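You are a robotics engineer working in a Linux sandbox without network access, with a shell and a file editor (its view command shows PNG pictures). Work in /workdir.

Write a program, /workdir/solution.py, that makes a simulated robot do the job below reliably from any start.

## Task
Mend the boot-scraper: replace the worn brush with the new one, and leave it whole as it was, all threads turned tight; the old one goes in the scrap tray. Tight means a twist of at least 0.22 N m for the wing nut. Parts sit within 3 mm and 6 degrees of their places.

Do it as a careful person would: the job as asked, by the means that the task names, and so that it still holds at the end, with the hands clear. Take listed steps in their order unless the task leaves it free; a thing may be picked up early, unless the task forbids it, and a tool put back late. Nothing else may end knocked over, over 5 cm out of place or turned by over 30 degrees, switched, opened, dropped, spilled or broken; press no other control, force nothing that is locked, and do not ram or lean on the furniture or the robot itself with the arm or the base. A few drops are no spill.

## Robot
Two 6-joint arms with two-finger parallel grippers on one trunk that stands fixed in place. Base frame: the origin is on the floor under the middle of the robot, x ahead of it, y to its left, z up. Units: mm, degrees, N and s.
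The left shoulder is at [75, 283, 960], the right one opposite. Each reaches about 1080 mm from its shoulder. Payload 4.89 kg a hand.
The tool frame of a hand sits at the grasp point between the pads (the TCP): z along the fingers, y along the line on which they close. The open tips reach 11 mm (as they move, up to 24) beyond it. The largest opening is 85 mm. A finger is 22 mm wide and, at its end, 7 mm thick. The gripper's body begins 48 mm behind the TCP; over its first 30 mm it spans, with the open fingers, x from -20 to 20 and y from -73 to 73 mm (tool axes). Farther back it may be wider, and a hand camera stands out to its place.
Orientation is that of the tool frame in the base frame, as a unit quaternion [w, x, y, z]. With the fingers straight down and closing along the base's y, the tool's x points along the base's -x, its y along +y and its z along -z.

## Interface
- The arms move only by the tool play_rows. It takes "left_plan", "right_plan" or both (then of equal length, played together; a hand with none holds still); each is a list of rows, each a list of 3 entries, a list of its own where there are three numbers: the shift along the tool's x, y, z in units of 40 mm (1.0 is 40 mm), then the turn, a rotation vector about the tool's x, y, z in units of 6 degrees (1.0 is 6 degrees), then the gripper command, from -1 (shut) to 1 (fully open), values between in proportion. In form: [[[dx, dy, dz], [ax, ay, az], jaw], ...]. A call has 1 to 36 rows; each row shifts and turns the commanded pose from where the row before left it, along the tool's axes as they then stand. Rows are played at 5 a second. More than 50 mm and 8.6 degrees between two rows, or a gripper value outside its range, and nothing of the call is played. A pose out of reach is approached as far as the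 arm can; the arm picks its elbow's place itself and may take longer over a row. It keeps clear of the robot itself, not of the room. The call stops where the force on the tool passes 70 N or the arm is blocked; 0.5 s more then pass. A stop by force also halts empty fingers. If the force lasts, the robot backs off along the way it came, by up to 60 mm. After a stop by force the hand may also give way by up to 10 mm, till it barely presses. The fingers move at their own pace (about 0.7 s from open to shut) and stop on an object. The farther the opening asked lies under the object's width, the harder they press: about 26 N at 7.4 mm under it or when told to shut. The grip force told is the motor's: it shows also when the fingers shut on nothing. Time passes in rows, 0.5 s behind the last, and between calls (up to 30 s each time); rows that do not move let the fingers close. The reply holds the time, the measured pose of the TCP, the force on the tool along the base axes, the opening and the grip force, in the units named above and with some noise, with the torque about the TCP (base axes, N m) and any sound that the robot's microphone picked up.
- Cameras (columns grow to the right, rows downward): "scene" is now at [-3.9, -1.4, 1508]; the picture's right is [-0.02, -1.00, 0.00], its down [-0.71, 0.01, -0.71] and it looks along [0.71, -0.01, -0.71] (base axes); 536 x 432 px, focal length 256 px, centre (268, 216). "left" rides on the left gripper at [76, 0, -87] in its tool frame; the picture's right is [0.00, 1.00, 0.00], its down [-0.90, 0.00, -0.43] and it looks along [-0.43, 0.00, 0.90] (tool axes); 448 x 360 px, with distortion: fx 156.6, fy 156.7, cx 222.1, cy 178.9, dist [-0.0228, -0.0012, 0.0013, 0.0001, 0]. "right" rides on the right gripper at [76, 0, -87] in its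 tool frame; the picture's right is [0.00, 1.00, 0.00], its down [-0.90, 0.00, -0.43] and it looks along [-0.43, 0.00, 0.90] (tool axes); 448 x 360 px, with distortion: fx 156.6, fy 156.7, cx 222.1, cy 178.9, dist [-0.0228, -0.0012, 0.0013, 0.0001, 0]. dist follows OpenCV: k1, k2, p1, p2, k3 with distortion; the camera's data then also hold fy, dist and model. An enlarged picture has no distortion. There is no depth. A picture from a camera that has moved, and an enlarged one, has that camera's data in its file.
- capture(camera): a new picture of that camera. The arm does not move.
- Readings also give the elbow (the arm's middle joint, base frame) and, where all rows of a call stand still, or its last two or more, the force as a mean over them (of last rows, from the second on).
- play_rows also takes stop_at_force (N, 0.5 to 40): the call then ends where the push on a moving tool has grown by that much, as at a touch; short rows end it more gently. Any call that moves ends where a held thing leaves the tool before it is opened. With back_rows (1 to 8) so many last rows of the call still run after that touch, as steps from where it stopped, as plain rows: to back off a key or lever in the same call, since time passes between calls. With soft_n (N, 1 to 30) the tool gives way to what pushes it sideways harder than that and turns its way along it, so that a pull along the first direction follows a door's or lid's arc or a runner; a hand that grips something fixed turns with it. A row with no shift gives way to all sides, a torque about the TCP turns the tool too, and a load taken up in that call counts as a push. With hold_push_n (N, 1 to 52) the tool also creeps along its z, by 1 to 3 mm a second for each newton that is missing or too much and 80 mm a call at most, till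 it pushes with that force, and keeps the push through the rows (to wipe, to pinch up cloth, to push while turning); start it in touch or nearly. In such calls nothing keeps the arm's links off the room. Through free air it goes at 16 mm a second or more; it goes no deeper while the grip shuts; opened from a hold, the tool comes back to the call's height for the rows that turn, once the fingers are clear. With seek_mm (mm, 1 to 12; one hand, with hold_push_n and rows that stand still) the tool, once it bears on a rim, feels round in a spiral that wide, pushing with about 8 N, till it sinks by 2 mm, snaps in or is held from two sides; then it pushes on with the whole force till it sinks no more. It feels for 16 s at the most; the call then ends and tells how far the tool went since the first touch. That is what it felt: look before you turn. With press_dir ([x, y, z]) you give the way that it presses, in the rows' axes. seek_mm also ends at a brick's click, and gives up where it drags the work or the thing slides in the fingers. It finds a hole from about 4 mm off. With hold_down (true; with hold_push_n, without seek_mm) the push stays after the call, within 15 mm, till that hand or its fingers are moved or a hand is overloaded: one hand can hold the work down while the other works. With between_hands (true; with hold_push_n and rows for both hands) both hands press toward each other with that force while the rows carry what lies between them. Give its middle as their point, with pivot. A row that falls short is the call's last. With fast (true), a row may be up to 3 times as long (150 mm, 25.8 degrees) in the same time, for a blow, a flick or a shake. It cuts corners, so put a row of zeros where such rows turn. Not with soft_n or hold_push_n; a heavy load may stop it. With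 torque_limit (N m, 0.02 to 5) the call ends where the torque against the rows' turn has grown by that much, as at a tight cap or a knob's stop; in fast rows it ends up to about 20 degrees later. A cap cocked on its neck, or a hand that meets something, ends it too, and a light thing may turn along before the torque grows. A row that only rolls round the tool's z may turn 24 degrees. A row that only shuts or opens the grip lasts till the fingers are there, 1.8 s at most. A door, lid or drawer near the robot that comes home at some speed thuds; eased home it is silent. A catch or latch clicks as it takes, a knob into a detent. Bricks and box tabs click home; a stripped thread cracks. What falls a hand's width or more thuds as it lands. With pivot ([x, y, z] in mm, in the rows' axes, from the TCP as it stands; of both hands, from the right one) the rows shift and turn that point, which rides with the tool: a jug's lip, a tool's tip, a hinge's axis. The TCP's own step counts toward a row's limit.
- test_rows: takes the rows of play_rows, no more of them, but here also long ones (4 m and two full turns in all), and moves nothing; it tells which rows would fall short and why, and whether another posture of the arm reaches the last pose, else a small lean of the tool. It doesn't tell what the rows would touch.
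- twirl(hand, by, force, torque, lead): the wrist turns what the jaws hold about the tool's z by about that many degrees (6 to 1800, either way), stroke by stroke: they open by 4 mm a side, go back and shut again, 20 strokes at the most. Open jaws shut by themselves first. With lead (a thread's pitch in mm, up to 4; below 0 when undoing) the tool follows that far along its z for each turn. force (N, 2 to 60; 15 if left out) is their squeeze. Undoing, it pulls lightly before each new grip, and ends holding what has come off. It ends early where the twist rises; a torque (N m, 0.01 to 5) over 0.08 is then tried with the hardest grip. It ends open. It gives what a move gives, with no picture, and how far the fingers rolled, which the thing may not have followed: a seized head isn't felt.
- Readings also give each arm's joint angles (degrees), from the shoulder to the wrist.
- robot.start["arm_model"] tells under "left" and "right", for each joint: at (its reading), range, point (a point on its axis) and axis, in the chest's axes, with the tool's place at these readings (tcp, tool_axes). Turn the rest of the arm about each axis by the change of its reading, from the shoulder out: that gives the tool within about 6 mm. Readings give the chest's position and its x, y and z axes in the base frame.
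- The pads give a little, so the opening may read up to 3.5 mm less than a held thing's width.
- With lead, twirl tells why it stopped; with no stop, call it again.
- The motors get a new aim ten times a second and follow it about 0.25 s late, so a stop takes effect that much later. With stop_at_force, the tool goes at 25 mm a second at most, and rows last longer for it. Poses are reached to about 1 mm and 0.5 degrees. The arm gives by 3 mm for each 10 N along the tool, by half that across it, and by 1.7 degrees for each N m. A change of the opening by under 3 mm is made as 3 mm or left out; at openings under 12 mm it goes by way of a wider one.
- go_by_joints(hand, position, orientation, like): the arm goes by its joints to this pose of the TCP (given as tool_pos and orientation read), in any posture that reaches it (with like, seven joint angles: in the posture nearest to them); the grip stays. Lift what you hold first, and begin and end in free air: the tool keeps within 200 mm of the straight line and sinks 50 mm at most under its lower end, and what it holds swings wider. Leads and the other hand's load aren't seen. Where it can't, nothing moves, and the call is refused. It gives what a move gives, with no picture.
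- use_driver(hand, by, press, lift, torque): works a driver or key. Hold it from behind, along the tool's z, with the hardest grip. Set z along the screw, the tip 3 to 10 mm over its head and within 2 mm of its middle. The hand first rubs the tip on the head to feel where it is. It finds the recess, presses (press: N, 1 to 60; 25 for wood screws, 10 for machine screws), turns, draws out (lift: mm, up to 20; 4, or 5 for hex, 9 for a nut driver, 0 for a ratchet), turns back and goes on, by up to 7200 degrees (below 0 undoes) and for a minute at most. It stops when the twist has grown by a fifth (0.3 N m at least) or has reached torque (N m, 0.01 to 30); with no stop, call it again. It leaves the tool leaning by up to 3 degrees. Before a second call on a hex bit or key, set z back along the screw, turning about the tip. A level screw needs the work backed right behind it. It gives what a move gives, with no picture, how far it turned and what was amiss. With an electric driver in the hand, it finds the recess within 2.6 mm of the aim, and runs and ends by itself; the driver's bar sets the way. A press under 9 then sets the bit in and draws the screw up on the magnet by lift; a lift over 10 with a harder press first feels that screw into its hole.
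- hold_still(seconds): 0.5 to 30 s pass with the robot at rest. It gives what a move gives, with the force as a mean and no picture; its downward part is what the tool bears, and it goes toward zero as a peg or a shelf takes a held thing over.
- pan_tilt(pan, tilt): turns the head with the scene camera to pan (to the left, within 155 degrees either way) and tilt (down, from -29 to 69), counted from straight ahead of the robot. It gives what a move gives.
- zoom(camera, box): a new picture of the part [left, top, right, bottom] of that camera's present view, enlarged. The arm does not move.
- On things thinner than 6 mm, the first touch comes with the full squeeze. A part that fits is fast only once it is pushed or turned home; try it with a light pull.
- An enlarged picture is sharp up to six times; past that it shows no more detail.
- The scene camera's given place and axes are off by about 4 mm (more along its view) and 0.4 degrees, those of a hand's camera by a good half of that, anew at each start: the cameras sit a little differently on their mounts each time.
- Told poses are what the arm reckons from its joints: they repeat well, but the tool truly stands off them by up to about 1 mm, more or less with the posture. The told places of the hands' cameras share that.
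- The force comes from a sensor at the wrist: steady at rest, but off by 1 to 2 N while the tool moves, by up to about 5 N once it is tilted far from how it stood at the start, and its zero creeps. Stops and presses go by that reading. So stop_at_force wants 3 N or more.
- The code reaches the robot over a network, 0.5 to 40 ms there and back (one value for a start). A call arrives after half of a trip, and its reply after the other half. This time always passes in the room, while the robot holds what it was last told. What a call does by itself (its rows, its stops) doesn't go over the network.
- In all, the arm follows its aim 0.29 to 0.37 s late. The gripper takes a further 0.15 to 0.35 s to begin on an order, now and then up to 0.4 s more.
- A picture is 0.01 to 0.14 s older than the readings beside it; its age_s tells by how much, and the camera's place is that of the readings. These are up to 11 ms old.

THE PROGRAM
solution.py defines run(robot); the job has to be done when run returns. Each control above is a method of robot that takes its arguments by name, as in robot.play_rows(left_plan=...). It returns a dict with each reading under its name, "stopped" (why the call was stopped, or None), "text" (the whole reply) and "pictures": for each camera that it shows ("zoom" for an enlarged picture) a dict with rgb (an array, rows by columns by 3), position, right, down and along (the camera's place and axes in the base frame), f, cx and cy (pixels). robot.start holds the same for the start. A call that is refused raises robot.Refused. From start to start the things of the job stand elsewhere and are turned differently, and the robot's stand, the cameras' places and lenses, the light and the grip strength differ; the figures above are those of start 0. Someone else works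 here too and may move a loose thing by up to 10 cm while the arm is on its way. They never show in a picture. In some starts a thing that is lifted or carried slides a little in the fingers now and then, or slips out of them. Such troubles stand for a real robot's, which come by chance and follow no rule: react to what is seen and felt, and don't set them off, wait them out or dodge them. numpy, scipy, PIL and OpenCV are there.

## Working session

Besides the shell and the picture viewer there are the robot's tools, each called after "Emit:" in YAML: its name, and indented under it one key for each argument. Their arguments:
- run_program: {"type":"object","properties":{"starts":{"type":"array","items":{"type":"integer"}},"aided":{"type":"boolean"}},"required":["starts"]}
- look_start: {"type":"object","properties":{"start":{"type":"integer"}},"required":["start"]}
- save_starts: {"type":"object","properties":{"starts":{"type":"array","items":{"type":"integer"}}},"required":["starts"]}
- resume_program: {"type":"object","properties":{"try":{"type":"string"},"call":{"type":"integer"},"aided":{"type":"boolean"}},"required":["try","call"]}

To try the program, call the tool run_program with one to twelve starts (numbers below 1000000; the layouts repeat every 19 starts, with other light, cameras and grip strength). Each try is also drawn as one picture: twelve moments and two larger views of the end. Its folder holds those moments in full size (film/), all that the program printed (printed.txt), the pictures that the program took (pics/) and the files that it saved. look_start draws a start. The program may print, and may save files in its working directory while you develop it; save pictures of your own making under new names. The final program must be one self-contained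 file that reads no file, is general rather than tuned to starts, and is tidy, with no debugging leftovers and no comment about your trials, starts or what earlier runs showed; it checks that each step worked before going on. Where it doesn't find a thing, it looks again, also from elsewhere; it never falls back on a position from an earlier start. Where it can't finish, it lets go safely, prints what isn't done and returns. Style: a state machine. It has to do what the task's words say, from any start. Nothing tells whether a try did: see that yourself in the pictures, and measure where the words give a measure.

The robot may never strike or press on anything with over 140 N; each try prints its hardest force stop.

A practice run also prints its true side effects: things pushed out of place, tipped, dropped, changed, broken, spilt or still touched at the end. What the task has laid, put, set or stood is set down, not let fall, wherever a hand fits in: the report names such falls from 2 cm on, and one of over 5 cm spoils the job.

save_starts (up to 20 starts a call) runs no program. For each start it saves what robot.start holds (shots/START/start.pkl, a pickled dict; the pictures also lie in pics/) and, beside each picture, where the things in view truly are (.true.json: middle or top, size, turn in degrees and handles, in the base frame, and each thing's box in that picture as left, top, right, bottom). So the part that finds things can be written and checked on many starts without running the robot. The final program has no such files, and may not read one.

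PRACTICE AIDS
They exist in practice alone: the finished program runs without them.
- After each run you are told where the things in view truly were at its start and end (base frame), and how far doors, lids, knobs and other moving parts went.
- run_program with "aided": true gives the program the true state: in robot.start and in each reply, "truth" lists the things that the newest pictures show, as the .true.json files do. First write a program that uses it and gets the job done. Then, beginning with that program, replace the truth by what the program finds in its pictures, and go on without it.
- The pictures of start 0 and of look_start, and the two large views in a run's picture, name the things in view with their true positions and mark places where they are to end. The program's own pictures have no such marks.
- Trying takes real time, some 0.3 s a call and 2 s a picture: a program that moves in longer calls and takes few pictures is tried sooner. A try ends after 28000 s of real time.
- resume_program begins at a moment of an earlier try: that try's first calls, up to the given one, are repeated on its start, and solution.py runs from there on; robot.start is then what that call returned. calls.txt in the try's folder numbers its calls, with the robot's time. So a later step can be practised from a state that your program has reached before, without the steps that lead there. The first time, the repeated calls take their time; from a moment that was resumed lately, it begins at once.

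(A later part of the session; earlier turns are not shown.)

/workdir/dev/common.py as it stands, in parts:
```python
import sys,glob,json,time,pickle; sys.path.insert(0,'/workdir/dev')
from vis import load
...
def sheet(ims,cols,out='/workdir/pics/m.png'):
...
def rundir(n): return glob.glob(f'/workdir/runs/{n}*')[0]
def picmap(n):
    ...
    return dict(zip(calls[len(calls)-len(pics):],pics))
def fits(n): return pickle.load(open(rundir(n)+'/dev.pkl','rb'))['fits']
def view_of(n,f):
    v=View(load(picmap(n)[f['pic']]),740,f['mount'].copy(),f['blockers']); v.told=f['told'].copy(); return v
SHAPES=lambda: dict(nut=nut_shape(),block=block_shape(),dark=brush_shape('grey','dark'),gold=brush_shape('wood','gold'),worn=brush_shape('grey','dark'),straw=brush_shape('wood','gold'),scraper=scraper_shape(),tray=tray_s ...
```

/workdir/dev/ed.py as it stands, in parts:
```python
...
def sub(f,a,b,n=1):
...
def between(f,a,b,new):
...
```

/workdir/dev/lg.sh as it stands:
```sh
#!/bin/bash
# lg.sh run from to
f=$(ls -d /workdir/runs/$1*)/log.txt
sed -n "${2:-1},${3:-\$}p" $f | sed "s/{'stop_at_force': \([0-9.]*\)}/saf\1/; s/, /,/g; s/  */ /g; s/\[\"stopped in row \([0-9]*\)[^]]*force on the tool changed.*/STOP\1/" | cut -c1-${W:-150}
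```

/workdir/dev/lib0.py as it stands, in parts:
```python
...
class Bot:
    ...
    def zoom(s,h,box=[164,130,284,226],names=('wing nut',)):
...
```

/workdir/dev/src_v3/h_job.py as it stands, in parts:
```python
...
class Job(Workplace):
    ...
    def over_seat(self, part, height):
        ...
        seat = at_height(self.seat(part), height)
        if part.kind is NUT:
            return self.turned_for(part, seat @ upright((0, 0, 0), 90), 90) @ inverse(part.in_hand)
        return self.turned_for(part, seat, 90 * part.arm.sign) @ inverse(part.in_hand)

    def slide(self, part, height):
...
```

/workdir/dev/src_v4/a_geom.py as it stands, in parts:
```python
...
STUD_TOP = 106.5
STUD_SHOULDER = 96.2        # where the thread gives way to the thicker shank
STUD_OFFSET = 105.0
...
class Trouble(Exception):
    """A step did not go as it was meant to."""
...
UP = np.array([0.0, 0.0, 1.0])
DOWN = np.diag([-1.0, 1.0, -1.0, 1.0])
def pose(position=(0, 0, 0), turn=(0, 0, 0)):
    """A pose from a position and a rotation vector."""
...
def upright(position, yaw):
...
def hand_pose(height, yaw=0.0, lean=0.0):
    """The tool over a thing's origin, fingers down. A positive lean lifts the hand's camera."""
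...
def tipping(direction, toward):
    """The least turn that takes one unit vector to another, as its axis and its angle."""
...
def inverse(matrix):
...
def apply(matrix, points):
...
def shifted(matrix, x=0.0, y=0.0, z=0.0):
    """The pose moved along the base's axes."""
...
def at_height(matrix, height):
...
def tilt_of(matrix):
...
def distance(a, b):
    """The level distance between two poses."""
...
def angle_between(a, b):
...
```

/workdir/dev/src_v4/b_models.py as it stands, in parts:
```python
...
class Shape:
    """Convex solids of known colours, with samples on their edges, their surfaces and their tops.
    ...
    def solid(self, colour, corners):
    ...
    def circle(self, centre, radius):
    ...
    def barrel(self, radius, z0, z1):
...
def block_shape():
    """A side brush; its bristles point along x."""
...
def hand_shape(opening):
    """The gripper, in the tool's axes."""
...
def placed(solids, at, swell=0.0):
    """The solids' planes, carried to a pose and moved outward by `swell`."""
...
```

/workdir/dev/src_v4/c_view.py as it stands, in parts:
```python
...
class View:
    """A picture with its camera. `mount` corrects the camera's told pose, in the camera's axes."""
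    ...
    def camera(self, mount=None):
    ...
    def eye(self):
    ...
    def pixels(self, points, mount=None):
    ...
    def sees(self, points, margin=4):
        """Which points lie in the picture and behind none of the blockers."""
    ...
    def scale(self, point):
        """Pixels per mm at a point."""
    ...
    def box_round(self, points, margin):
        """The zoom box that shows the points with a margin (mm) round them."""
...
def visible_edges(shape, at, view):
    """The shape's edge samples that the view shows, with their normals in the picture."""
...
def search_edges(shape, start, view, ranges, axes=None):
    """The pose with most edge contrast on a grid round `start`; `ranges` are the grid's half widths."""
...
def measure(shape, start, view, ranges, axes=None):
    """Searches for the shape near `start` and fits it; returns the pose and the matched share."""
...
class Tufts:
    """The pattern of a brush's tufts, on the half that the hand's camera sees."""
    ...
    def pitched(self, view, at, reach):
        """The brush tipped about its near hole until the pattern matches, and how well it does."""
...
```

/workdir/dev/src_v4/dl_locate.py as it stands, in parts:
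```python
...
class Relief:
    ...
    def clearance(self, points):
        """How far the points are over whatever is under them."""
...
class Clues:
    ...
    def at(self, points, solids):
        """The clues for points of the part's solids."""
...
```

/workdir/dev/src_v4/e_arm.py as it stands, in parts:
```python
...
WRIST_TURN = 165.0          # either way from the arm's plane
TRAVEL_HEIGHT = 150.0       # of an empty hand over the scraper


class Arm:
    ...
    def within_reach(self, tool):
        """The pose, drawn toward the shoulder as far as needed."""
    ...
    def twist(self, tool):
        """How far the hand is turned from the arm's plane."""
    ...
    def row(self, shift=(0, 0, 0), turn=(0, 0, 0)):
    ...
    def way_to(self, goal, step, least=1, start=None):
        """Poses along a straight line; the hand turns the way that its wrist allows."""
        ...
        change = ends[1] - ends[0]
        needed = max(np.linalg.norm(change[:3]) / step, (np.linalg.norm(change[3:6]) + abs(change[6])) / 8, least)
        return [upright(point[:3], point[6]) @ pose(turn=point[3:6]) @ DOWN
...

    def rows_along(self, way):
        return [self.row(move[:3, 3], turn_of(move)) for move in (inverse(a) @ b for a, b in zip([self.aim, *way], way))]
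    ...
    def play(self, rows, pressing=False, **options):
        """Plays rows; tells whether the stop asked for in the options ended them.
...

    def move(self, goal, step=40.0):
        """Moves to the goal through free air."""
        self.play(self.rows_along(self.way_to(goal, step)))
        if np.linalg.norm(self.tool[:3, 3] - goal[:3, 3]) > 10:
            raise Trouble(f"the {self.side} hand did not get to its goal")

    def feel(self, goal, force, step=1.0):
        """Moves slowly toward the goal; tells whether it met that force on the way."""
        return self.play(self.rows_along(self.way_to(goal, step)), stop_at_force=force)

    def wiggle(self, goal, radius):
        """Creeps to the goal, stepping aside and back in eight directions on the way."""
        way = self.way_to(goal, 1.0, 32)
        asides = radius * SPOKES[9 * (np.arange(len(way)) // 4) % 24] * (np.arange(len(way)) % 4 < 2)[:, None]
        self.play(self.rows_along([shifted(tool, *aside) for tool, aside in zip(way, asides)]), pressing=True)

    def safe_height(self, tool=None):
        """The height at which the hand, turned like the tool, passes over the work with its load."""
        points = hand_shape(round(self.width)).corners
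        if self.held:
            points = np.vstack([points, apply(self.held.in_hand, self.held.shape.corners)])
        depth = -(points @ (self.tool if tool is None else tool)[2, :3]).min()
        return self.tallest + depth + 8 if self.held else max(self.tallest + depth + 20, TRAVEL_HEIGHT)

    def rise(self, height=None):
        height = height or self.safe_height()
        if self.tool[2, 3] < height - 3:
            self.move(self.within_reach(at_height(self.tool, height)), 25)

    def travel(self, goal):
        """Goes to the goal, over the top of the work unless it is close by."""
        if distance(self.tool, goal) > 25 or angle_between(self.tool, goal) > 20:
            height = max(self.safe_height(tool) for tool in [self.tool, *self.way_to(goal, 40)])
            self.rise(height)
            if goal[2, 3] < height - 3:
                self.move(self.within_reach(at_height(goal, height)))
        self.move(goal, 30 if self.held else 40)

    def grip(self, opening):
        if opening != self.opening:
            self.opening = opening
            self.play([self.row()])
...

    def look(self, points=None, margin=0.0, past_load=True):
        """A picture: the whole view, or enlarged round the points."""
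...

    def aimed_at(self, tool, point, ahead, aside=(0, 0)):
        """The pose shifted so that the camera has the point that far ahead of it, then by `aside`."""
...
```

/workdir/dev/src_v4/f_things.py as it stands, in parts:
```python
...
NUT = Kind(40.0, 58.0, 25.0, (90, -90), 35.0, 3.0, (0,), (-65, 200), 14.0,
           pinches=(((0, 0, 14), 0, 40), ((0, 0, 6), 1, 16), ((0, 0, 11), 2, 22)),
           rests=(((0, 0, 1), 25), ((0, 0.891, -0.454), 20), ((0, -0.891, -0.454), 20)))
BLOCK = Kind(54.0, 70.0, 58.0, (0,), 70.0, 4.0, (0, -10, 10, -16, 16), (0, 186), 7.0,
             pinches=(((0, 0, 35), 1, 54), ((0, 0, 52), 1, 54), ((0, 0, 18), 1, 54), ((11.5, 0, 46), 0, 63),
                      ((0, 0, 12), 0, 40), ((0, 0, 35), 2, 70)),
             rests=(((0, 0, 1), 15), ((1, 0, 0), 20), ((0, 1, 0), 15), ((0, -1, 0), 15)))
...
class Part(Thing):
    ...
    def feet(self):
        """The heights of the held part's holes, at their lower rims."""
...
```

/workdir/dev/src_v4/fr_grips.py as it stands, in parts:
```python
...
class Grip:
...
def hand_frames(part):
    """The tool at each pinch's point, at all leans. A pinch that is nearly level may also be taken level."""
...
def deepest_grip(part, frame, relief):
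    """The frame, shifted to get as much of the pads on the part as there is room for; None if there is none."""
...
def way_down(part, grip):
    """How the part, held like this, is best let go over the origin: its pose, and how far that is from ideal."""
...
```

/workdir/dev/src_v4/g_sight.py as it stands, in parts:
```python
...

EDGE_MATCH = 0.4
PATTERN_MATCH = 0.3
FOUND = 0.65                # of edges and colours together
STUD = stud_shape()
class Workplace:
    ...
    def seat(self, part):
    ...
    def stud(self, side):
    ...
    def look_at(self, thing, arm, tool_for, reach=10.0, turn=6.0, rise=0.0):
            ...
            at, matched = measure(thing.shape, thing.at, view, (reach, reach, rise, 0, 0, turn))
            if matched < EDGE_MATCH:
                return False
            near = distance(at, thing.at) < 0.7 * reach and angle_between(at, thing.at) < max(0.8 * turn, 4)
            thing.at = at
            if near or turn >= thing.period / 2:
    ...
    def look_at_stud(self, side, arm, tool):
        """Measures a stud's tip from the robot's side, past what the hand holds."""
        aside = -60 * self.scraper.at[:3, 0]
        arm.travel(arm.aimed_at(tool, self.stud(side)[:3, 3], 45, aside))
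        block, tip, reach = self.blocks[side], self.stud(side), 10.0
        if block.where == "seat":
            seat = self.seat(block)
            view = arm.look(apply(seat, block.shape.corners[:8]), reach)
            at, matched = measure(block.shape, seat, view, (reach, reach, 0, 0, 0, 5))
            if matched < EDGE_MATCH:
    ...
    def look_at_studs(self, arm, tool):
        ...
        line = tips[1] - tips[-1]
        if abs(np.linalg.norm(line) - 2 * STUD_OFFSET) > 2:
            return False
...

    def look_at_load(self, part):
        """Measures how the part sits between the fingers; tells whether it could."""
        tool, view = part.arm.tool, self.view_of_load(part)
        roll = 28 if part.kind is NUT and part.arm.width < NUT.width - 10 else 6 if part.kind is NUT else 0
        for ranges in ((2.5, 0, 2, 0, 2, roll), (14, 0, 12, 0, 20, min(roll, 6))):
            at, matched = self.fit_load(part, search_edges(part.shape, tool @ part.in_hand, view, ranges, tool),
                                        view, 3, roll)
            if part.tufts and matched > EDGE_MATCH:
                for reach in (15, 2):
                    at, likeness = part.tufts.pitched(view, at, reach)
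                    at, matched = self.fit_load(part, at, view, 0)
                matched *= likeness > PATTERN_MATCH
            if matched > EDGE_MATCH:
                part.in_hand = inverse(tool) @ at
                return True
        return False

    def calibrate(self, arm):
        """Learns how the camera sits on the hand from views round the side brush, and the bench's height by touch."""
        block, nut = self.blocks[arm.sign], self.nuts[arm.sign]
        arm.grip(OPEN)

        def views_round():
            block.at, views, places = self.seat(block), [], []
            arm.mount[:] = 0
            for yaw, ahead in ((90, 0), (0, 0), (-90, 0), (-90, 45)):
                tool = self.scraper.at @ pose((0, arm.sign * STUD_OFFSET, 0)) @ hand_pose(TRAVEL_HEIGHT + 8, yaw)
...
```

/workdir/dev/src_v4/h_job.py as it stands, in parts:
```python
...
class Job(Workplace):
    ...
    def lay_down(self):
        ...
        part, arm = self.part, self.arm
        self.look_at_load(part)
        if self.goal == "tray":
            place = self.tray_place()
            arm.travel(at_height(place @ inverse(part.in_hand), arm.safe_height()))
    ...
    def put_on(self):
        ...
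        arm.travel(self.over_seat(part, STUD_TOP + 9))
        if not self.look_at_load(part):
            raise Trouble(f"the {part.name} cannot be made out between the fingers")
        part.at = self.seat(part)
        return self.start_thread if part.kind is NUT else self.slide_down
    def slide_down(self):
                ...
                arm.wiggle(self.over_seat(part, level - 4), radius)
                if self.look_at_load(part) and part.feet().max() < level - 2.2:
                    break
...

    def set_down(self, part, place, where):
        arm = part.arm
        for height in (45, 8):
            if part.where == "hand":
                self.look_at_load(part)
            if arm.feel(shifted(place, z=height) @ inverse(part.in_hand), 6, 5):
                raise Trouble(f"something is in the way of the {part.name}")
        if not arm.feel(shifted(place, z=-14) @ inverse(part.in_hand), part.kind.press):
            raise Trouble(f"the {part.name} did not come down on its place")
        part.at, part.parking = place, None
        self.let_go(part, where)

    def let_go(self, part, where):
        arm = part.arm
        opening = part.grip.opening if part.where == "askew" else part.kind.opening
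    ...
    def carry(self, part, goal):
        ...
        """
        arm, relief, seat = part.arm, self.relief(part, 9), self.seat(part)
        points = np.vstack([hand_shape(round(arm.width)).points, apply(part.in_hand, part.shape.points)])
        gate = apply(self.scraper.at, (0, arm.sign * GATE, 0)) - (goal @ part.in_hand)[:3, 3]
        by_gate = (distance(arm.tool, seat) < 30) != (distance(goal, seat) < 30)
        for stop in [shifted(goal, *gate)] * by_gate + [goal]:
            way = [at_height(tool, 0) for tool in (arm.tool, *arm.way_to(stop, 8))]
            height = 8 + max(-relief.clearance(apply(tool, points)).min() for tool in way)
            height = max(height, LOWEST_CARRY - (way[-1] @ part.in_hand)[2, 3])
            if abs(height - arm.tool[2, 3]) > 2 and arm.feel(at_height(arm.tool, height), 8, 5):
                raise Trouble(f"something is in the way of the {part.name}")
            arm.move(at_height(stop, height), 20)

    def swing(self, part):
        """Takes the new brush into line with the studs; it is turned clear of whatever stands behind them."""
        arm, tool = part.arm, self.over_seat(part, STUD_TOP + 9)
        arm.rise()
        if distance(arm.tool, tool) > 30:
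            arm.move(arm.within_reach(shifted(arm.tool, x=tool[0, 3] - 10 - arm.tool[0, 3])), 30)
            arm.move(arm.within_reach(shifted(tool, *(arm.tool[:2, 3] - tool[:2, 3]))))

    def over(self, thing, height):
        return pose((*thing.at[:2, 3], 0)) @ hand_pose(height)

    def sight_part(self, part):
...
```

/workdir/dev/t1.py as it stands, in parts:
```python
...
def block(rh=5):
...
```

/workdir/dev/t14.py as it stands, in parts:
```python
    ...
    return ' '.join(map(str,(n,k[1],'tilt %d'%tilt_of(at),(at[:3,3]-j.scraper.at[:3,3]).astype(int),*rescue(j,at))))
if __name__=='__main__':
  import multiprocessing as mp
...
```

```bash
cd /workdir && n=$(grep -n "STATE put_on.*new brush" runs/019_start11/log.txt | head -1 | cut -d: -f1); W=175 dev/lg.sh 019_start11 $n $((n+62)) | grep -v "tufts" 
```

```text
STATE put_on call 304 t497.8 new brush>seat cpu 14
 #305 t499.5 r n5 p[882.9,-256.1,880.8] y-149.9 l15.3 F[-0.3,-0.4,-1.0] T[0.04,-0.01,0.02] w54.0 
 #306 t500.6 r n2 p[823.8,-256.9,880.5] y-149.9 l15.3 F[0.3,0.5,-0.8] T[-0.1,0.08,0.01] w54.0 
 #307 t502.9 r n8 p[823.8,-256.9,881.9] y-90.2 l15.0 F[0.4,-0.2,-0.8] T[-0.03,0.03,0.05] w54.0 
 #308 t506.0 r n12 p[833.0,99.6,883.2] y-90.2 l15.0 F[-0.1,0.1,-1.3] T[-0.05,-0.04,0.02] w54.0 
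FIT pic309 gold q0.94 [832.85 99.84 117.54] yaw 90.0 tilt 0.6 | T new brush [833.0,100.0] z117.0 y-90.0 t0
FIT pic309 gold q0.94 [832.82 99.93 116.58] yaw 90.0 tilt 0.2 | T new brush [833.0,100.0] z117.0 y-90.0 t0
FIT pic309 gold q0.94 [832.81 99.91 116.7 ] yaw 90.0 tilt 0.2 | T new brush [833.0,100.0] z117.0 y-90.0 t0
STATE slide_down call 309 t506.0 new brush>seat cpu 14
 #310 t507.2 r n2 p[834.1,99.7,874.8] y-90.2 l15.0 F[0.3,-0.6,-1.4] T[0.05,0.02,0.05] w54.0 
 #311 t514.4 r n32 p[834.0,100.3,868.4] y-90.2 l15.0 F[-0.1,-0.5,-1.3] T[0.01,-0.02,0.03] w54.0 
FIT pic312 gold q0.96 [833.93 100.71 102.35] yaw 89.9 tilt 0.3 | T new brush [834.0,101.0] z102.0 y-90.0 t0
FIT pic312 gold q0.96 [833.94 100.73 101.92] yaw 89.9 tilt 0.0 | T new brush [834.0,101.0] z102.0 y-90.0 t0
FIT pic312 gold q0.96 [833.95 100.7 102.07] yaw 89.9 tilt 0.1 | T new brush [834.0,101.0] z102.0 y-90.0 t0
 #313 t515.6 r n2 p[834.1,100.6,863.5] y-90.1 l15.0 F[0.5,-0.6,-1.4] T[0.04,0.06,0.06] w54.0 
 #314 t522.7 r n32 p[834.1,98.8,857.4] y-90.2 l15.0 F[-0.9,-0.9,-1.1] T[0.07,-0.13,0.01] w54.0 
FIT pic315 gold q0.96 [833.92 99.15 89.61] yaw 90.0 tilt 0.6 | T new brush [834.0,99.0] z91.0 y-90.0 t0
FIT pic315 gold q0.96 [833.9 98.83 91.29] yaw 90.0 tilt 0.2 | T new brush [834.0,99.0] z91.0 y-90.0 t0
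FIT pic315 gold q0.96 [833.9 98.84 91.04] yaw 90.0 tilt 0.1 | T new brush [834.0,99.0] z91.0 y-90.0 t0
 #316 t525.9 r n12 saf10 p[834.1,99.1,811.0] y-90.2 l15.0 F[0.0,0.0,-1.0] T[-0.05,-0.01,0.04] w54.0 
FIT pic317 gold q0.80 [834.02 99.31 44.86] yaw 89.9 tilt 0.1 | T new brush [834.0,100.0] z45.0 y-90.0 t0
FIT pic317 gold q0.80 [834.03 99.32 44.85] yaw 89.9 tilt 0.1 | T new brush [834.0,100.0] z45.0 y-90.0 t0
FIT pic317 gold q0.80 [834.03 99.28 45.13] yaw 89.9 tilt 0.1 | T new brush [834.0,100.0] z45.0 y-90.0 t0
 #318 t528.4 r n8 saf10 p[834.2,99.4,782.8] y-90.2 l15.0 F[0.2,0.2,-1.4] T[-0.07,0.03,0.08] w54.0 
FIT pic319 gold q0.79 [834.05 99.55 17.26] yaw 89.9 tilt 0.1 | T new brush [834.0,100.0] z17.0 y-90.0 t0
FIT pic319 gold q0.82 [834.03 99.51 17.31] yaw 89.9 tilt 0.1 | T new brush [834.0,100.0] z17.0 y-90.0 t0
FIT pic319 gold q0.81 [834.02 99.55 17.16] yaw 89.9 tilt 0.1 | T new brush [834.0,100.0] z17.0 y-90.0 t0
 #320 t531.2 r n14 saf7.0 p[834.0,99.7,777.7] y-90.2 l15.2 F[0.6,-1.1,0.8] T[0.23,0.08,0.05] w54.0 STOP11
 #321 t532.5 r n1 p[834.0,99.8,777.7] y-90.2 l15.2 F[0.4,-0.2,0.7] T[-0.02,0.04,0.06] w66.4 
 #322 t534.5 r n6 p[833.7,99.6,907.3] y-90.2 l15.2 F[-0.4,0.2,0.5] T[-0.06,-0.06,0.0] w66.4 
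 #323 t536.0 r n4 p[772.2,-37.4,889.6] y-90.1 l0.3 F[-0.5,-0.2,0.5] T[0.0,-0.07,0.01] w66.4 
FIT pic324 stud q0.74 [833.98 -6.69 106.5 ] yaw -0.1 tilt 0.0 
 #325 t537.7 r n5 p[752.1,154.7,889.6] y-90.2 l0.3 F[0.3,0.0,0.0] T[-0.02,0.03,0.01] w66.4 
FIT pic326 stud q0.69 [832.99 205.57 106.5 ] yaw -0.1 tilt 0.0 
 #327 t540.8 r n12 p[783.3,66.6,989.2] y-0.2 l0.3 F[0.0,-0.2,0.2] T[0.0,0.0,0.0] w66.4 
COL pic328 scraper q0.72 [834.64 98.99 0. ] yaw 0.0 tilt 0.0 | T new brush [835.0,100.0] z12.0 y-90.0 t0
 #329 t544.3 r n12 p[774.3,-37.2,890.2] y-89.9 l0.2 F[-0.2,-0.3,0.7] T[0.02,-0.02,0.01] w66.4 
FIT pic330 stud q0.70 [833.98 -5.83 106.5 ] yaw 0.0 tilt 0.0 
 #331 t546.0 r n5 p[751.9,155.7,889.6] y-89.9 l0.2 F[-0.7,-0.1,0.1] T[0.01,-0.11,0.03] w66.4 
FIT pic332 stud q0.72 [833.2 205.46 106.5 ] yaw -0.0 tilt 0.0 
STATE choose call 332 t546.0 new brush>seat cpu 15
STATE pick_up call 332 t546.0 right side brush>seat cpu 15
 #333 t547.4 r n1 p[752.0,155.8,889.2] y-89.9 l0.2 F[-0.5,-0.1,-0.1] T[-0.01,-0.1,0.02] w85.2 
 #334 t552.7 r n23 p[775.3,25.4,889.4] y89.9 l0.3 F[-0.3,0.2,0.6] T[-0.05,-0.04,0.01] w85.2 
FIT pic335 stud q0.67 [833.49 -6.18 106.5 ] yaw 0.2 tilt 0.0 
 #336 t554.2 r n4 p[833.3,-96.9,889.5] y89.8 l0.4 F[0.0,0.7,0.6] T[-0.12,0.0,0.02] w85.2 
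 #337 t555.1 r n1 p[833.7,-97.1,868.6] y90.2 l0.3 F[-0.4,0.0,1.0] T[-0.01,-0.07,0.03] w85.2 
FIT pic338 block q0.89 [833.75 -96.65 -0. ] yaw 89.8 tilt 0.0 | T side brush [834.0,-85.0] z0.0 y90.0 t0
 #339 t556.1 r n1 p[833.7,-96.1,868.7] y90.2 l0.1 F[-0.4,0.0,0.7] T[-0.01,-0.06,0.03] w85.2 
 #340 t557.6 r n1 p[833.7,-96.2,868.7] y90.2 l0.1 F[-0.2,-0.1,0.6] T[0.0,-0.03,0.03] w70.5 
 #341 t558.7 r n2 p[833.7,-96.3,840.5] y89.6 l0.1 F[0.0,0.2,1.2] T[-0.05,0.0,0.02] w70.5 
 #342 t561.2 r n9 saf10 p[833.8,-96.5,798.3] y89.6 l0.1 F[-0.6,0.0,0.7] T[-0.02,-0.09,0.03] w70.5 
 #343 t563.2 r n1 p[833.7,-96.6,798.3] y89.6 l0.1 F[-0.9,-0.6,0.9] T[0.03,-0.09,0.03] w54.0 
```

```bash
cd /workdir && cat > dev/t15.py <<'EOF'
import sys; sys.path.insert(0,'/workdir/dev')
from common import *
def studs():
    out=[]
    for d in sorted(glob.glob('/workdir/runs/01[789]_*')):
        n=os.path.basename(d)
        if not os.path.exists(d+'/dev.pkl'): continue
        pm=picmap(n)
        for f in fits(n):
            if f['name']=='stud' and f['q']>0.3:
                v=View(load(pm[f['pic']]),740,f['mount'].copy(),f['blockers']); v.told=f['told'].copy(); out.append((n,f,v))
    return out
def crop(v,shape,at,text,size=230):
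    c=v.pixels(apply(at,(0,0,-3))); r=int(11*v.scale(at[:3,3])); k=size/(2*r)
    M=np.array([[k,0,size/2-k*c[0]],[0,k,size/2-k*c[1]]]); im=cv2.warpAffine(v.rgb.astype(np.uint8),M,(size,size),flags=cv2.INTER_CUBIC)
    pts,_=visible_edges(shape,at,v)
    for p in v.pixels(apply(at,pts)): cv2.circle(im,tuple((16*(M@[*p,1])).astype(int)),12,(0,255,255),-1,cv2.LINE_AA,4)
    cv2.putText(im,text,(3,14),0,.4,(255,255,0),1,cv2.LINE_AA); return im
if __name__=='__main__':
    S=studs(); print(len(S))
    sel=[s for s in S if s[0].startswith('019_start11')][:10]+S[::max(1,len(S)//10)][:10]
    sheet([crop(v,STUD,f['at'],f"{n[2:]} {f['pic']} q{f['q']:.2f}") for n,f,v in sel],5)
EOF
python3 dev/t15.py
```

```text
103
```

View /workdir/pics/m.png

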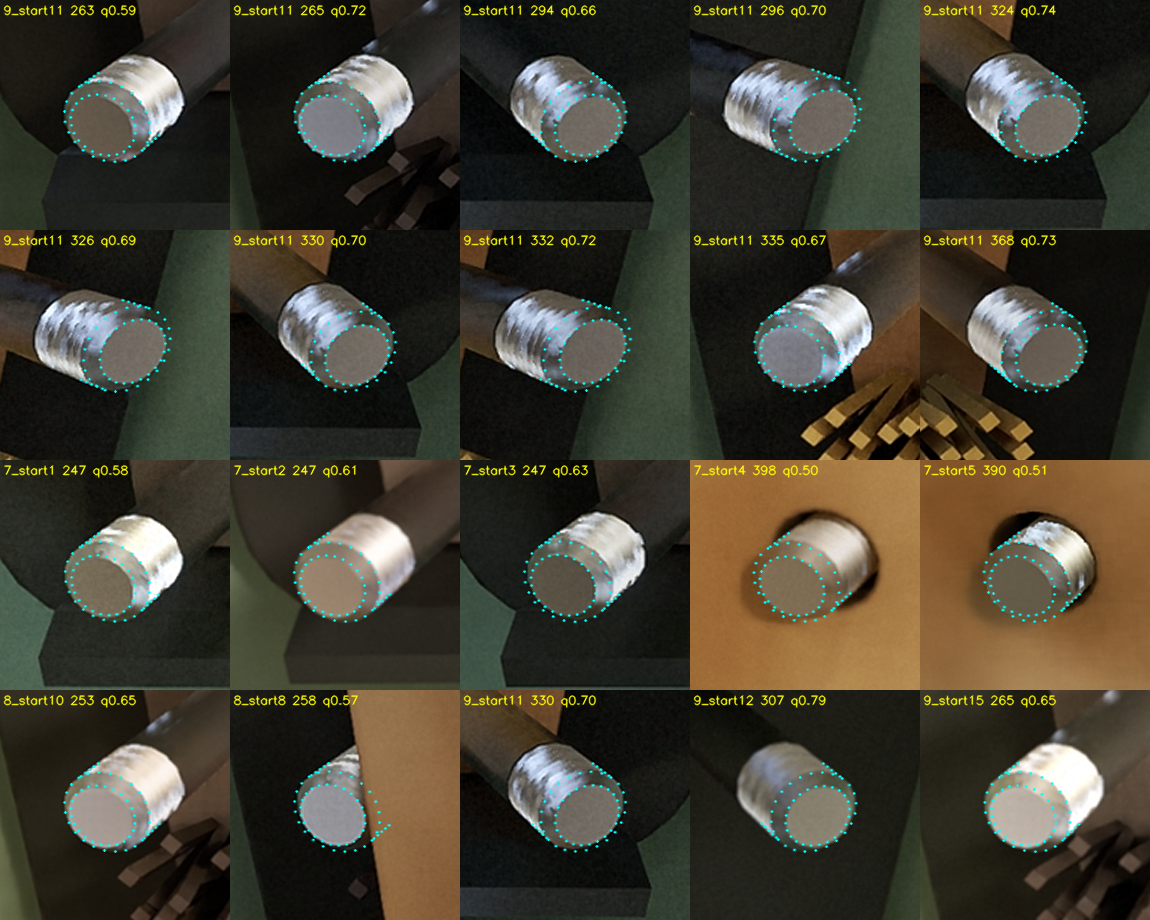

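```bash
cd /workdir && cat > /tmp/q.py <<'EOF'
import sys; sys.path.insert(0,'/workdir/dev')
from common import *
import re
for n in ('019_start11','019_start15'):
    pm=picmap(n); L={int(m[1]):m for m in (re.match(r"  #(\d+) t\S+ (\w) n(\d+) .*?p\[([^]]*)\] y(\S+) l(\S+)",l) for l in open(rundir(n)+'/log.txt')) if m}
    for f in fits(n):
        if f['name']=='stud':
            p=f['pic']; j=json.load(open(pm[p][:-4]+'.json')); m=L[p-1]; t=np.array(eval(m[4])); pr=L.get(p-2) or L.get(p-3)
            cam=apply(pose(t)@hand_pose(0,float(m[5])),(76,0,-87))
            print(p,j.get('age_s'),np.array(j['position'])-cam,((t-np.array(eval(pr[4])))/int(m[3])).round(0),f['at'][:2,3])
EOF
python3 /tmp/q.py
```

```text
263 0.093 [-0.1  0.2  0.7] [ -7. -13.  -7.] [833.81 204.09]
265 0.102 [-0.17 -0.2   0.5 ] [ -0. -35.   0.] [833.66  -6.74]
294 0.098 [ 0.03 -1.   -0.5 ] [ 25.  24. -16.] [833.5   -5.35]
296 0.106 [-0.47 -0.5  -0.7 ] [-4. 39.  0.] [834.04 204.58]
324 0.105 [-0.33 -1.1  -0.4 ] [-15. -34.  -4.] [833.98  -6.69]
326 0.103 [-0.47 -0.3  -1.  ] [-4. 38.  0.] [832.99 205.57]
330 0.086 [-0.27 -0.8  -0.5 ] [-1. -9. -8.] [833.98  -5.83]
332 0.094 [-0.37 -0.5  -1.1 ] [-4. 39. -0.] [833.2  205.46]
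335 0.084 [ 0.03 -0.3  -1.  ] [ 1. -6.  0.] [833.49  -6.18]
368 0.091 [ 0.07 -0.2   0.4 ] [ 22. -27. -15.] [834.36 205.07]
392 0.09 [-0.57 -0.2   0.5 ] [ -8. -19.  -1.] [834.06 204.68]Traceback (most recent call last):
  File "/tmp/q.py", line 8, in <module>
    p=f['pic']; j=json.load(open(pm[p][:-4]+'.json')); m=L[p-1]; t=np.array(eval(m[4])); pr=L.get(p-2) or L.get(p-3)
                                                         ~^^^^^
KeyError: 424
```

```bash
cd /workdir && cat > dev/t16.py <<'EOF'
from t15 import *
S=studs()
def mk(d):
    shape=Shape(1.0)
    shape.solid("white", np.vstack([shape.circle((0, 0, 0), 3.0), shape.circle((0, 0, -1), 4.0), shape.circle((0,0,-d),4.0)]))
    shape.barrel(4.0,-d,-1); return shape
for d in (8,9,9.5,10,10.5,11):
    sh=mk(d); R={2.5:[],10:[]}
    for n,f,v in S:
        st,rg,ax=f['args']; at,q=measure(sh,st,v,rg); R[rg[0]].append((q,distance(at,f['at'])))
    print(d,*[(k,len(r),np.percentile(np.array(r)[:,0],[0,10,50]).round(2),np.percentile(np.array(r)[:,1],[50,90,97,100]).round(2)) for k,r in R.items()])
print(np.percentile([f['q'] for n,f,v in S if f['args'][1][0]==2.5],[0,10,50]))
EOF
cd dev && OMP_NUM_THREADS=1 python3 t16.py
```

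```text
8 (2.5, 14, array([0.61, 0.62, 0.68]), array([0.05, 0.36, 0.38, 0.39])) (10, 89, array([0.5 , 0.6 , 0.65]), array([0.01, 0.32, 0.38, 6.24]))
9 (2.5, 14, array([0.55, 0.59, 0.64]), array([0.05, 0.38, 0.41, 0.42])) (10, 89, array([0.51, 0.59, 0.65]), array([0.02, 0.34, 0.42, 6.21]))
9.5 (2.5, 14, array([0.55, 0.56, 0.65]), array([0.28, 0.38, 0.39, 0.39])) (10, 89, array([0.5 , 0.66, 0.71]), array([0.06, 0.41, 0.46, 5.7 ]))
10 (2.5, 14, array([0.53, 0.54, 0.65]), array([0.09, 0.37, 0.38, 0.38])) (10, 89, array([0.5 , 0.69, 0.74]), array([0.03, 0.35, 0.39, 5.86]))
10.5 (2.5, 14, array([0.53, 0.55, 0.61]), array([0.02, 0.36, 0.4 , 0.42])) (10, 89, array([0.5 , 0.72, 0.77]), array([0.09, 0.34, 0.37, 6.21]))
11 (2.5, 14, array([0.51, 0.52, 0.59]), array([0.02, 0.35, 0.38, 0.4 ])) (10, 89, array([0.49, 0.69, 0.73]), array([0.35, 0.42, 0.43, 6.26]))
[0.5  0.51 0.58]
```

```bash
cd /workdir && cat dev/ed.py; cat > /tmp/q.py <<'EOF'
import sys; sys.path.insert(0,'/workdir/dev')
from common import *
R={}
for d in sorted(glob.glob('/workdir/runs/01[789]_*')):
    n=os.path.basename(d); F=fits(n)
    for f in F:
        a=f['args']
        if a and a[2] is not None and tuple(a[1][:3])==(2.5,0,2) and np.allclose(f['start'][:3,3],a[0][:3,3],atol=4): R.setdefault(f['name'],[]).append((round(f['q'],2),n[1:],f['pic']))
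for k,v in R.items(): print(k,len(v),np.percentile([x[0] for x in v],[10,50]),sorted(v)[:12])
EOF
python3 /tmp/q.py
```

```text
import os; os.chdir('/workdir')
def sub(f,a,b,n=1):
    s=open(f).read(); assert s.count(a)>=1,(f,a); s=s.replace(a,b) if n==0 else s.replace(a,b,n); open(f,'w').write(s)
def between(f,a,b,new):
    s=open(f).read(); i=s.index(a); j=s.index(b,i); open(f,'w').write(s[:i]+new+s[j:])
A,B,C,D,E,F,G,H=["src/"+n for n in sorted(os.listdir("src")) if n[1]=="_"]; L="src/dl_locate.py"; R="src/fr_grips.py"
nut 97 [0.7  0.78] [(0.62, '17_start2', 397), (0.63, '17_start4', 401), (0.64, '17_start2', 395), (0.64, '18_start14', 178), (0.65, '17_start4', 399), (0.66, '18_start8', 176), (0.67, '19_start12', 574), (0.68, '19_start12', 189), (0.69, '17_start5', 468), (0.7, '17_start4', 480), (0.7, '17_start4', 482), (0.7, '18_start13', 83)]
block 216 [0.64 0.81] [(0.2, '19_start12', 225), (0.23, '17_start6', 228), (0.27, '19_start12', 214), (0.28, '19_start12', 215), (0.33, '19_start12', 212), (0.47, '17_start4', 380), (0.49, '17_start2', 370), (0.49, '19_start12', 428), (0.55, '19_start15', 386), (0.56, '17_start4', 378), (0.56, '19_start12', 394), (0.57, '17_start1', 345)]
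worn 144 [0.69 0.82] [(0.62, '17_start4', 258), (0.63, '17_start4', 255), (0.64, '17_start4', 258), (0.64, '17_start4', 258), (0.65, '17_start2', 261), (0.65, '17_start2', 261), (0.65, '17_start2', 262), (0.65, '17_start2', 262), (0.65, '17_start2', 262), (0.66, '17_start4', 257), (0.66, '17_start4', 257), (0.67, '17_start4', 255)]
straw 110 [0.69 0.88] [(0.08, '17_start6', 284), (0.6, '17_start5', 309), (0.6, '17_start5', 309), (0.63, '17_start4', 311), (0.63, '17_start5', 309), (0.64, '17_start1', 307), (0.64, '17_start1', 307), (0.66, '17_start1', 307), (0.68, '17_start1', 313), (0.68, '17_start1', 313), (0.68, '17_start1', 313), (0.69, '17_start1', 311)]
dark 72 [0.77 0.86] [(0.65, '19_start15', 277), (0.69, '19_start12', 293), (0.71, '19_start12', 293), (0.72, '19_start15', 282), (0.73, '19_start12', 293), (0.77, '19_start12', 284), (0.77, '19_start12', 284), (0.77, '19_start15', 282), (0.78, '19_start12', 284), (0.78, '19_start15', 278), (0.78, '19_start15', 282), (0.79, '19_start15', 273)]
gold 63 [0.73 0.88] [(0.63, '19_start3', 381), (0.69, '19_start12', 360), (0.7, '19_start12', 360), (0.7, '19_start12', 360), (0.72, '19_start12', 358), (0.72, '19_start12', 358), (0.73, '19_start12', 358), (0.73, '19_start15', 319), (0.73, '19_start15', 319), (0.73, '19_start15', 319), (0.74, '19_start15', 317), (0.74, '19_start15', 317)]
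```

```bash
cd /workdir && cat > /tmp/e.py <<'EOF'
import sys; sys.path.insert(0,'/workdir/dev')
from ed import *
between(B,'    shape.solid("white", np.vstack([shape.circle((0, 0, 0), 3.0)','    return shape','''    length = STUD_TOP - STUD_SHOULDER
    shape.solid("white", np.vstack([shape.circle((0, 0, -z), radius) for z, radius in ((0, 3.0), (1, 4.0), (length, 4.0))]))
    shape.barrel(4.0, -length, -1)
''')
between(E,'    def move(self, goal','    def feel(','''    def move(self, goal, step=40.0):
        """Moves to the goal through free air, and lets the arm settle."""
        self.play(self.rows_along(self.way_to(goal, step)) + [self.row()])
        if np.linalg.norm(self.tool[:3, 3] - goal[:3, 3]) > 10:
            raise Trouble(f"the {self.side} hand did not get to its goal")

    def convey(self, goal):
        """Moves to the goal; with a load, slowly enough to stop at a touch."""
        if not self.held:
            self.move(goal)
        elif self.feel(goal, 4.5 + np.linalg.norm(goal[2, :3] - self.tool[2, :3]) * 6, 15):
            raise Trouble(f"something is in the way of the {self.held.name}")

''')
sub(E,'''    def rows_along(self, way):''','''    def reachable_way(self, goal, step):
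        """The straight way, bent toward the shoulder where it leaves the arm's reach."""
        stops = [self.aim, *map(self.within_reach, self.way_to(goal, step)[:-1]), goal]
        return [tool for a, b in zip(stops, stops[1:]) for tool in self.way_to(b, step + 5, start=a)]

    def rows_along(self, way):''')
sub(E,"self.play(self.rows_along(self.way_to(goal, step)) + [self.row()])","self.play(self.rows_along(self.reachable_way(goal, step)) + [self.row()])")
sub(E,"return self.play(self.rows_along(self.way_to(goal, step)), stop_at_force=force)","return self.play(self.rows_along(self.reachable_way(goal, step)), stop_at_force=force)")
sub(E,"(np.linalg.norm(change[3:6]) + abs(change[6])) / 8, least)","(np.linalg.norm(change[3:6]) + abs(change[6])) / 8, least)")
between(E,'    def safe_height(','    def grip(','''    def safe_height(self, tool=None):
        """The height at which the hand, turned like the tool, passes over the work with its load."""
        points = hand_shape(round(self.width)).corners
        if self.held:
            points = np.vstack([points, apply(self.held.in_hand, self.held.shape.corners)])
        depth = -(points @ (self.tool if tool is None else tool)[2, :3]).min()
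        if self.held:
            return self.tallest + depth + (8 if self.held.where == "hand" else MOST_SLIDE)
        return max(self.tallest + depth + 20, TRAVEL_HEIGHT)

    def rise(self, height=None):
        height = height or self.safe_height()
        if self.tool[2, 3] < height - 3:
            self.convey(self.within_reach(at_height(self.tool, height)))

    def travel(self, goal):
        """Goes to the goal, over the top of the work unless it is close by."""
        if distance(self.tool, goal) > 25 or angle_between(self.tool, goal) > 20:
            height = max(self.safe_height(tool) for tool in [self.tool, *self.way_to(goal, 40)])
            self.rise(height)
            if goal[2, 3] < height - 3:
                self.convey(self.within_reach(at_height(goal, height)))
        self.convey(goal)

''')
sub(E,"TRAVEL_HEIGHT = 150.0       # of an empty hand over the scraper\n","TRAVEL_HEIGHT = 150.0       # of an empty hand over the scraper\nMOST_SLIDE = 35.0           # of a part between the fingers, before it falls\n")
between(E,'    def look(self','    def aimed_at','''    def blockers(self, tool, load):
        """The solids that hide things from the camera."""
        solids = placed(hand_shape(round(self.width)).solids, tool, 1.2)
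        return solids + (placed(load.shape.solids, tool @ load.in_hand) if load else [])

    def share_in_view(self, tool, points):
        """How many of the points the camera would see with the hand at the pose."""
        self.lens.blockers = self.blockers(np.eye(4), self.held)
        return self.lens.sees(apply(inverse(tool), points)).mean()

    def look(self, points=None, margin=0.0, past_load=True):
        """A picture: the whole view, or enlarged round the points."""
        if points is None:
            picture = self.robot.capture(camera=self.side)["pictures"][self.side]
        else:
            box = self.lens.box_round(apply(inverse(self.tool), points), margin)
            picture = self.robot.zoom(camera=self.side, box=box)["pictures"]["zoom"]
        return View(picture, self.bench, self.mount, self.blockers(self.tool, past_load and self.held))

''')
between(G,'        aside = -60 * self.scraper.at[:3, 0]','        if block.where == "seat":','''        block, tip, reach = self.blocks[side], self.stud(side), 10.0
        tools = [arm.aimed_at(tool, tip[:3, 3], ahead, -aside * self.scraper.at[:3, 0])
                 for ahead in (45, 10, -25) for aside in (60, 90)]
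        arm.travel(max(tools, key=lambda tool: arm.share_in_view(tool, apply(tip, STUD.corners * (2, 2, 1)))))
''')
sub(G,"if abs(np.linalg.norm(line) - 2 * STUD_OFFSET) > 2:","if abs(np.linalg.norm(line) - 2 * STUD_OFFSET) > 2.5:")
between(G,'    def look_at_load(','    def calibrate(','''    def look_at_load(self, part):
        """Measures how the part sits between the fingers. If it cannot be made out there, it counts as askew."""
        arm, tool, view = part.arm, part.arm.tool, self.view_of_load(part)
        roll = 28 if part.kind is NUT and arm.width < NUT.width - 10 else 6 if part.kind is NUT else 0
        near, wide, best = (2.5, 0, 2, 0, 2, roll), (14, 0, 12, 0, 20, min(roll, 6)), (0.0, None)
        for sunk, ranges in ((0, near), (2, wide), (22, wide)):
            at = search_edges(part.shape, shifted(tool @ part.in_hand, z=-sunk), view, ranges, tool)
            at, matched = self.fit_load(part, at, view, 3, roll)
            if part.tufts and matched > EDGE_MATCH:
                for reach in (15, 2):
                    at, likeness = part.tufts.pitched(view, at, reach)
                    at, matched = self.fit_load(part, at, view, 0)
                matched *= likeness > PATTERN_MATCH
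            best = max(best, (matched, at), key=lambda fit: fit[0])
            if best[0] > SURE_MATCH:
                break
        self.note_load(part, *best)

    def note_load(self, part, matched, at):
        tool = part.arm.tool
        if matched < EDGE_MATCH:
            part.where, part.grip = "askew", Grip(tool, part.in_hand, part.arm.width, 0)
            raise Trouble(f"the {part.name} cannot be made out between the fingers")
        part.in_hand = inverse(tool) @ at

''')
sub(G,'''        if matched < EDGE_MATCH:
            raise Trouble(f"the {part.name} cannot be made out between the fingers")
        part.in_hand, part.tufts = inverse(part.arm.tool) @ at, Tufts(view, at)
''','''        self.note_load(part, matched, at)
        part.tufts = Tufts(view, at)
''')
sub(G,"EDGE_MATCH = 0.4\n","EDGE_MATCH, SURE_MATCH = 0.4, 0.6\n")
sub(H,'''        if not self.look_at_load(part):
            raise Trouble(f"the {part.name} cannot be made out between the fingers")
''','''        self.look_at_load(part)
''')
sub(H,'''                if self.look_at_load(part) and part.feet().max() < level - 2.2:''','''                self.look_at_load(part)
                if part.feet().max() < level - 2.2:''')
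between(H,'    def set_down(','    def let_go(','''    def set_down(self, part, place, where):
        """Lowers the part to its place by feel. One that is askew may touch down early."""
        arm = part.arm
        for height, force, step in ((45, 6, 5), (8, 6, 5), (-14, part.kind.press, 1)):
            if height > 0 and part.where == "hand":
                self.look_at_load(part)
            if arm.feel(shifted(place, z=height) @ inverse(part.in_hand), force, step):
                if height > (10 if part.where == "askew" else 0):
                    raise Trouble(f"something is in the way of the {part.name}")
                part.at, part.parking = place, None
                return self.let_go(part, where)
        raise Trouble(f"the {part.name} did not come down on its place")

''')
between(H,'        arm, relief, seat = part.arm, self.relief(part, 9), self.seat(part)','    def swing(','''        arm, relief, seat = part.arm, self.relief(part, 9), self.seat(part)
        gate = apply(self.scraper.at, (0, arm.sign * GATE, 0)) - (goal @ part.in_hand)[:3, 3]
        by_gate = (distance(arm.tool, seat) < 30) != (distance(goal, seat) < 30)

        def height_for(stop):
            points = np.vstack([hand_shape(round(arm.width)).points, apply(part.in_hand, part.shape.points)])
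            way = [at_height(tool, 0) for tool in (arm.tool, *arm.way_to(stop, 8))]
            return max(8 + max(-relief.clearance(apply(tool, points)).min() for tool in way),
                       LOWEST_CARRY - (way[-1] @ part.in_hand)[2, 3])

        for stop in [shifted(goal, *gate)] * by_gate + [goal]:
            if abs(height_for(stop) - arm.tool[2, 3]) > 2:
                arm.convey(at_height(arm.tool, height_for(stop)))
                self.look_at_load(part)
                arm.rise(height_for(stop))
            arm.convey(at_height(stop, height_for(stop)))

''')
between(H,'''        arm.rise()
        if distance(arm.tool, tool) > 30:''','    def over(','''        arm.rise()
        self.look_at_load(part)
        arm.rise()
        if distance(arm.tool, tool) > 30:
            arm.convey(arm.within_reach(shifted(arm.tool, x=tool[0, 3] - 10 - arm.tool[0, 3])))
            arm.convey(arm.within_reach(shifted(tool, *(arm.tool[:3, 3] - tool[:3, 3]))))

''')
sub(H,'''        self.look_at_load(part)
        if self.goal == "tray":
            place = self.tray_place()''','''        if part.kind is NUT:
            self.look_at_load(part)
        if self.goal == "tray":
            place = self.tray_place()''')
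EOF
python3 /tmp/e.py && python3 dev/build.py && cat > dev/t17.py <<'EOF'
import sys; sys.path.insert(0,'/workdir/dev')
from common import *
import re,types
n='019_start12'; F=fits(n); sh=block_shape()
for pic in (212,214,218,222,225,227):
    f=[x for x in F if x['pic']==pic][0]; v=view_of(n,f); st,rg,tool=f['args']
    arm=types.SimpleNamespace(tool=tool,width=54); part=types.SimpleNamespace(arm=arm,kind=BLOCK,shape=sh,in_hand=inverse(hand_pose(58)),tufts=None,name='b')
    w=Workplace.__new__(Workplace); w.view_of_load=lambda p:v; out=[]
    w.note_load=lambda p,m,at: print(pic,round(m,2),at[:3,3],round(tilt_of(at),1),apply(at,sh.centre),round(apply(at,sh.corners)[:,2].min()))
    t=time.process_time(); w.look_at_load(part); print('   %.1fs'%(time.process_time()-t),[l.split('|')[1].strip() for l in open(rundir(n)+'/log.txt') if l.startswith(f'FIT pic{pic} ')][0])
EOF
OMP_NUM_THREADS=1 python3 dev/t17.py
```

```text
2085 lines
212 0.76 [ 685.82 -154.36   55.76] 0.4 [ 685.82 -143.09   90.83] 56
   0.2s T side brush [686.0, -144.0] z55.0 y90.0 t0
214 0.75 [ 685.53 -154.33   97.  ] 0.3 [ 685.56 -143.04  132.06] 97
   0.1s T side brush [685.0, -143.0] z96.0 y90.0 t0
218 0.79 [ 685.23 -217.95   98.7 ] 17.2 [ 685.13 -217.29  135.53] 93
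   0.2s T side brush [685.0, -218.0] z92.0 y90.0 t17
222 0.64 [ 686.42 -177.94  131.08] 17.8 [ 686.36 -177.68  167.92] 125
   0.1s T side brush [687.0, -178.0] z124.0 y90.0 t18
225 0.21 [ 685.52 -310.95  114.96] 4.4 [ 685.41 -302.17  150.74] 113
   0.2s T side brush [686.0, -290.0] z104.0 y90.0 t24
227 0.31 [ 685.37 -325.43   55.46] 11.5 [ 685.38 -307.19   87.47] 51
   0.2s T side brush [686.0, -296.0] z42.0 y90.0 t8
```

```bash
cd /workdir && cat > dev/t18.py <<'EOF'
from t14 import *
def lying(p,x,y,yaw):
    up=np.array(p.kind.rests[1][0]); ax,an=tipping(up/np.linalg.norm(up),UP); at=pose(turn=ax*an)
    az=np.degrees(np.arctan2(at[1,2],at[0,2])); at=upright((0,0,0),yaw-az)@at
    c=apply(at,p.shape.centre); return shifted(at,x-c[0],y-c[1],-apply(at,p.shape.corners)[:,2].min())
if __name__=='__main__':
  for n,name in ((10,'left wing nut'),(3,'left wing nut'),(12,'right wing nut')):
    j=setup(n,name); p=j.part; arm=p.arm; X,Y=j.scraper.at[:2,3]; p.where='astray'; rel=j.relief(p); print(n,name,X,Y)
    for dx,dy in ((-65,200),(-150,180),(-150,60)):
        row=[]
        for yaw in range(0,360,30):
            p.at=lying(p,X+dx,Y+dy*arm.sign,yaw*arm.sign)
            gs=[g for g in filter(None,(deepest_grip(p,f,rel) for f in hand_frames(p) if f.width==40)) if j.overreach(arm,g.tool)==0]
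            rel_t=[tilt_of(DOWN@g.in_hand) for g in gs]; ok=[g for g in gs if way_down(p,g)[1]<100]
            row.append('%d/%d'%(min(rel_t+[999]),len(ok)))
        print('  ',dx,dy,*row)
  p.at=lying(p,X-150,Y-60,150*arm.sign)
  for f in hand_frames(p):
      g=f.width==40 and deepest_grip(p,f,rel)
      if g: at,c=way_down(p,g); print(round(tilt_of(g.tool@DOWN)),round(arm.twist(g.tool)),'rel',round(tilt_of(DOWN@g.in_hand)),apply(g.in_hand,(0,0,14)),round(c),at is not None and round(tilt_of(at)))
EOF
cd dev && OMP_NUM_THREADS=1 python3 t18.py
```

```text
10 left wing nut 785.0 -50.0
   -65 200 93/0 99/0 99/0 75/1 99/0 99/0 87/1 57/6 87/0 99/0 93/0 99/0
   -150 180 69/1 69/2 63/4 63/3 75/3 75/3 75/3 57/6 57/6 57/6 75/0 81/0
   -150 60 81/0 81/0 75/1 57/6 57/6 75/3 57/6 57/6 57/6 57/6 75/0 81/0
3 left wing nut 885.0 50.0
   -65 200 93/0 99/0 99/0 75/1 99/0 99/0 87/1 57/6 87/0 99/0 93/0 99/0
   -150 180 75/0 69/2 63/4 63/3 75/3 57/6 75/3 57/6 57/6 57/6 75/0 81/0
   -150 60 87/0 81/0 75/1 57/6 57/6 75/3 75/3 57/6 57/6 57/6 81/0 87/0
12 right wing nut 685.0 -50.0
   -65 200 81/0 75/2 57/3 57/3 57/6 57/6 75/3 63/5 93/0 99/0 93/0 99/0
   -150 180 69/1 57/6 57/6 57/6 57/6 57/6 75/3 57/6 57/6 57/6 75/0 81/0
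   -150 60 81/0 81/0 75/1 57/6 57/6 75/3 57/6 57/6 57/6 57/6 75/0 81/0
42 12 rel 75 [ 8.    0.   19.43] 33 15
36 12 rel 81 [ 8.    0.   19.43] 38 20
30 12 rel 87 [ 8.    0.   19.43] 44 25
24 12 rel 93 [ 5.    0.   19.43] 107 117
18 12 rel 99 [ 8.    0.   17.93] 105 117
12 11 rel 105 [ 8.    0.   17.93] 104 117
6 11 rel 111 [ 5.   -0.   17.93] 102 117
0 11 rel 117 [ 0.    0.   17.93] 100 117
6 10 rel 123 [-5.   -0.   17.93] 102 117
12 10 rel 129 [-8.    0.   17.93] 104 117
18 9 rel 135 [-8.    0.   17.93] 105 117
24 8 rel 141 [-5.    0.   19.43] 107 117
30 8 rel 147 [-8.    0.   19.43] 109 117
36 7 rel 153 [-8.    0.   19.43] 111 117
```

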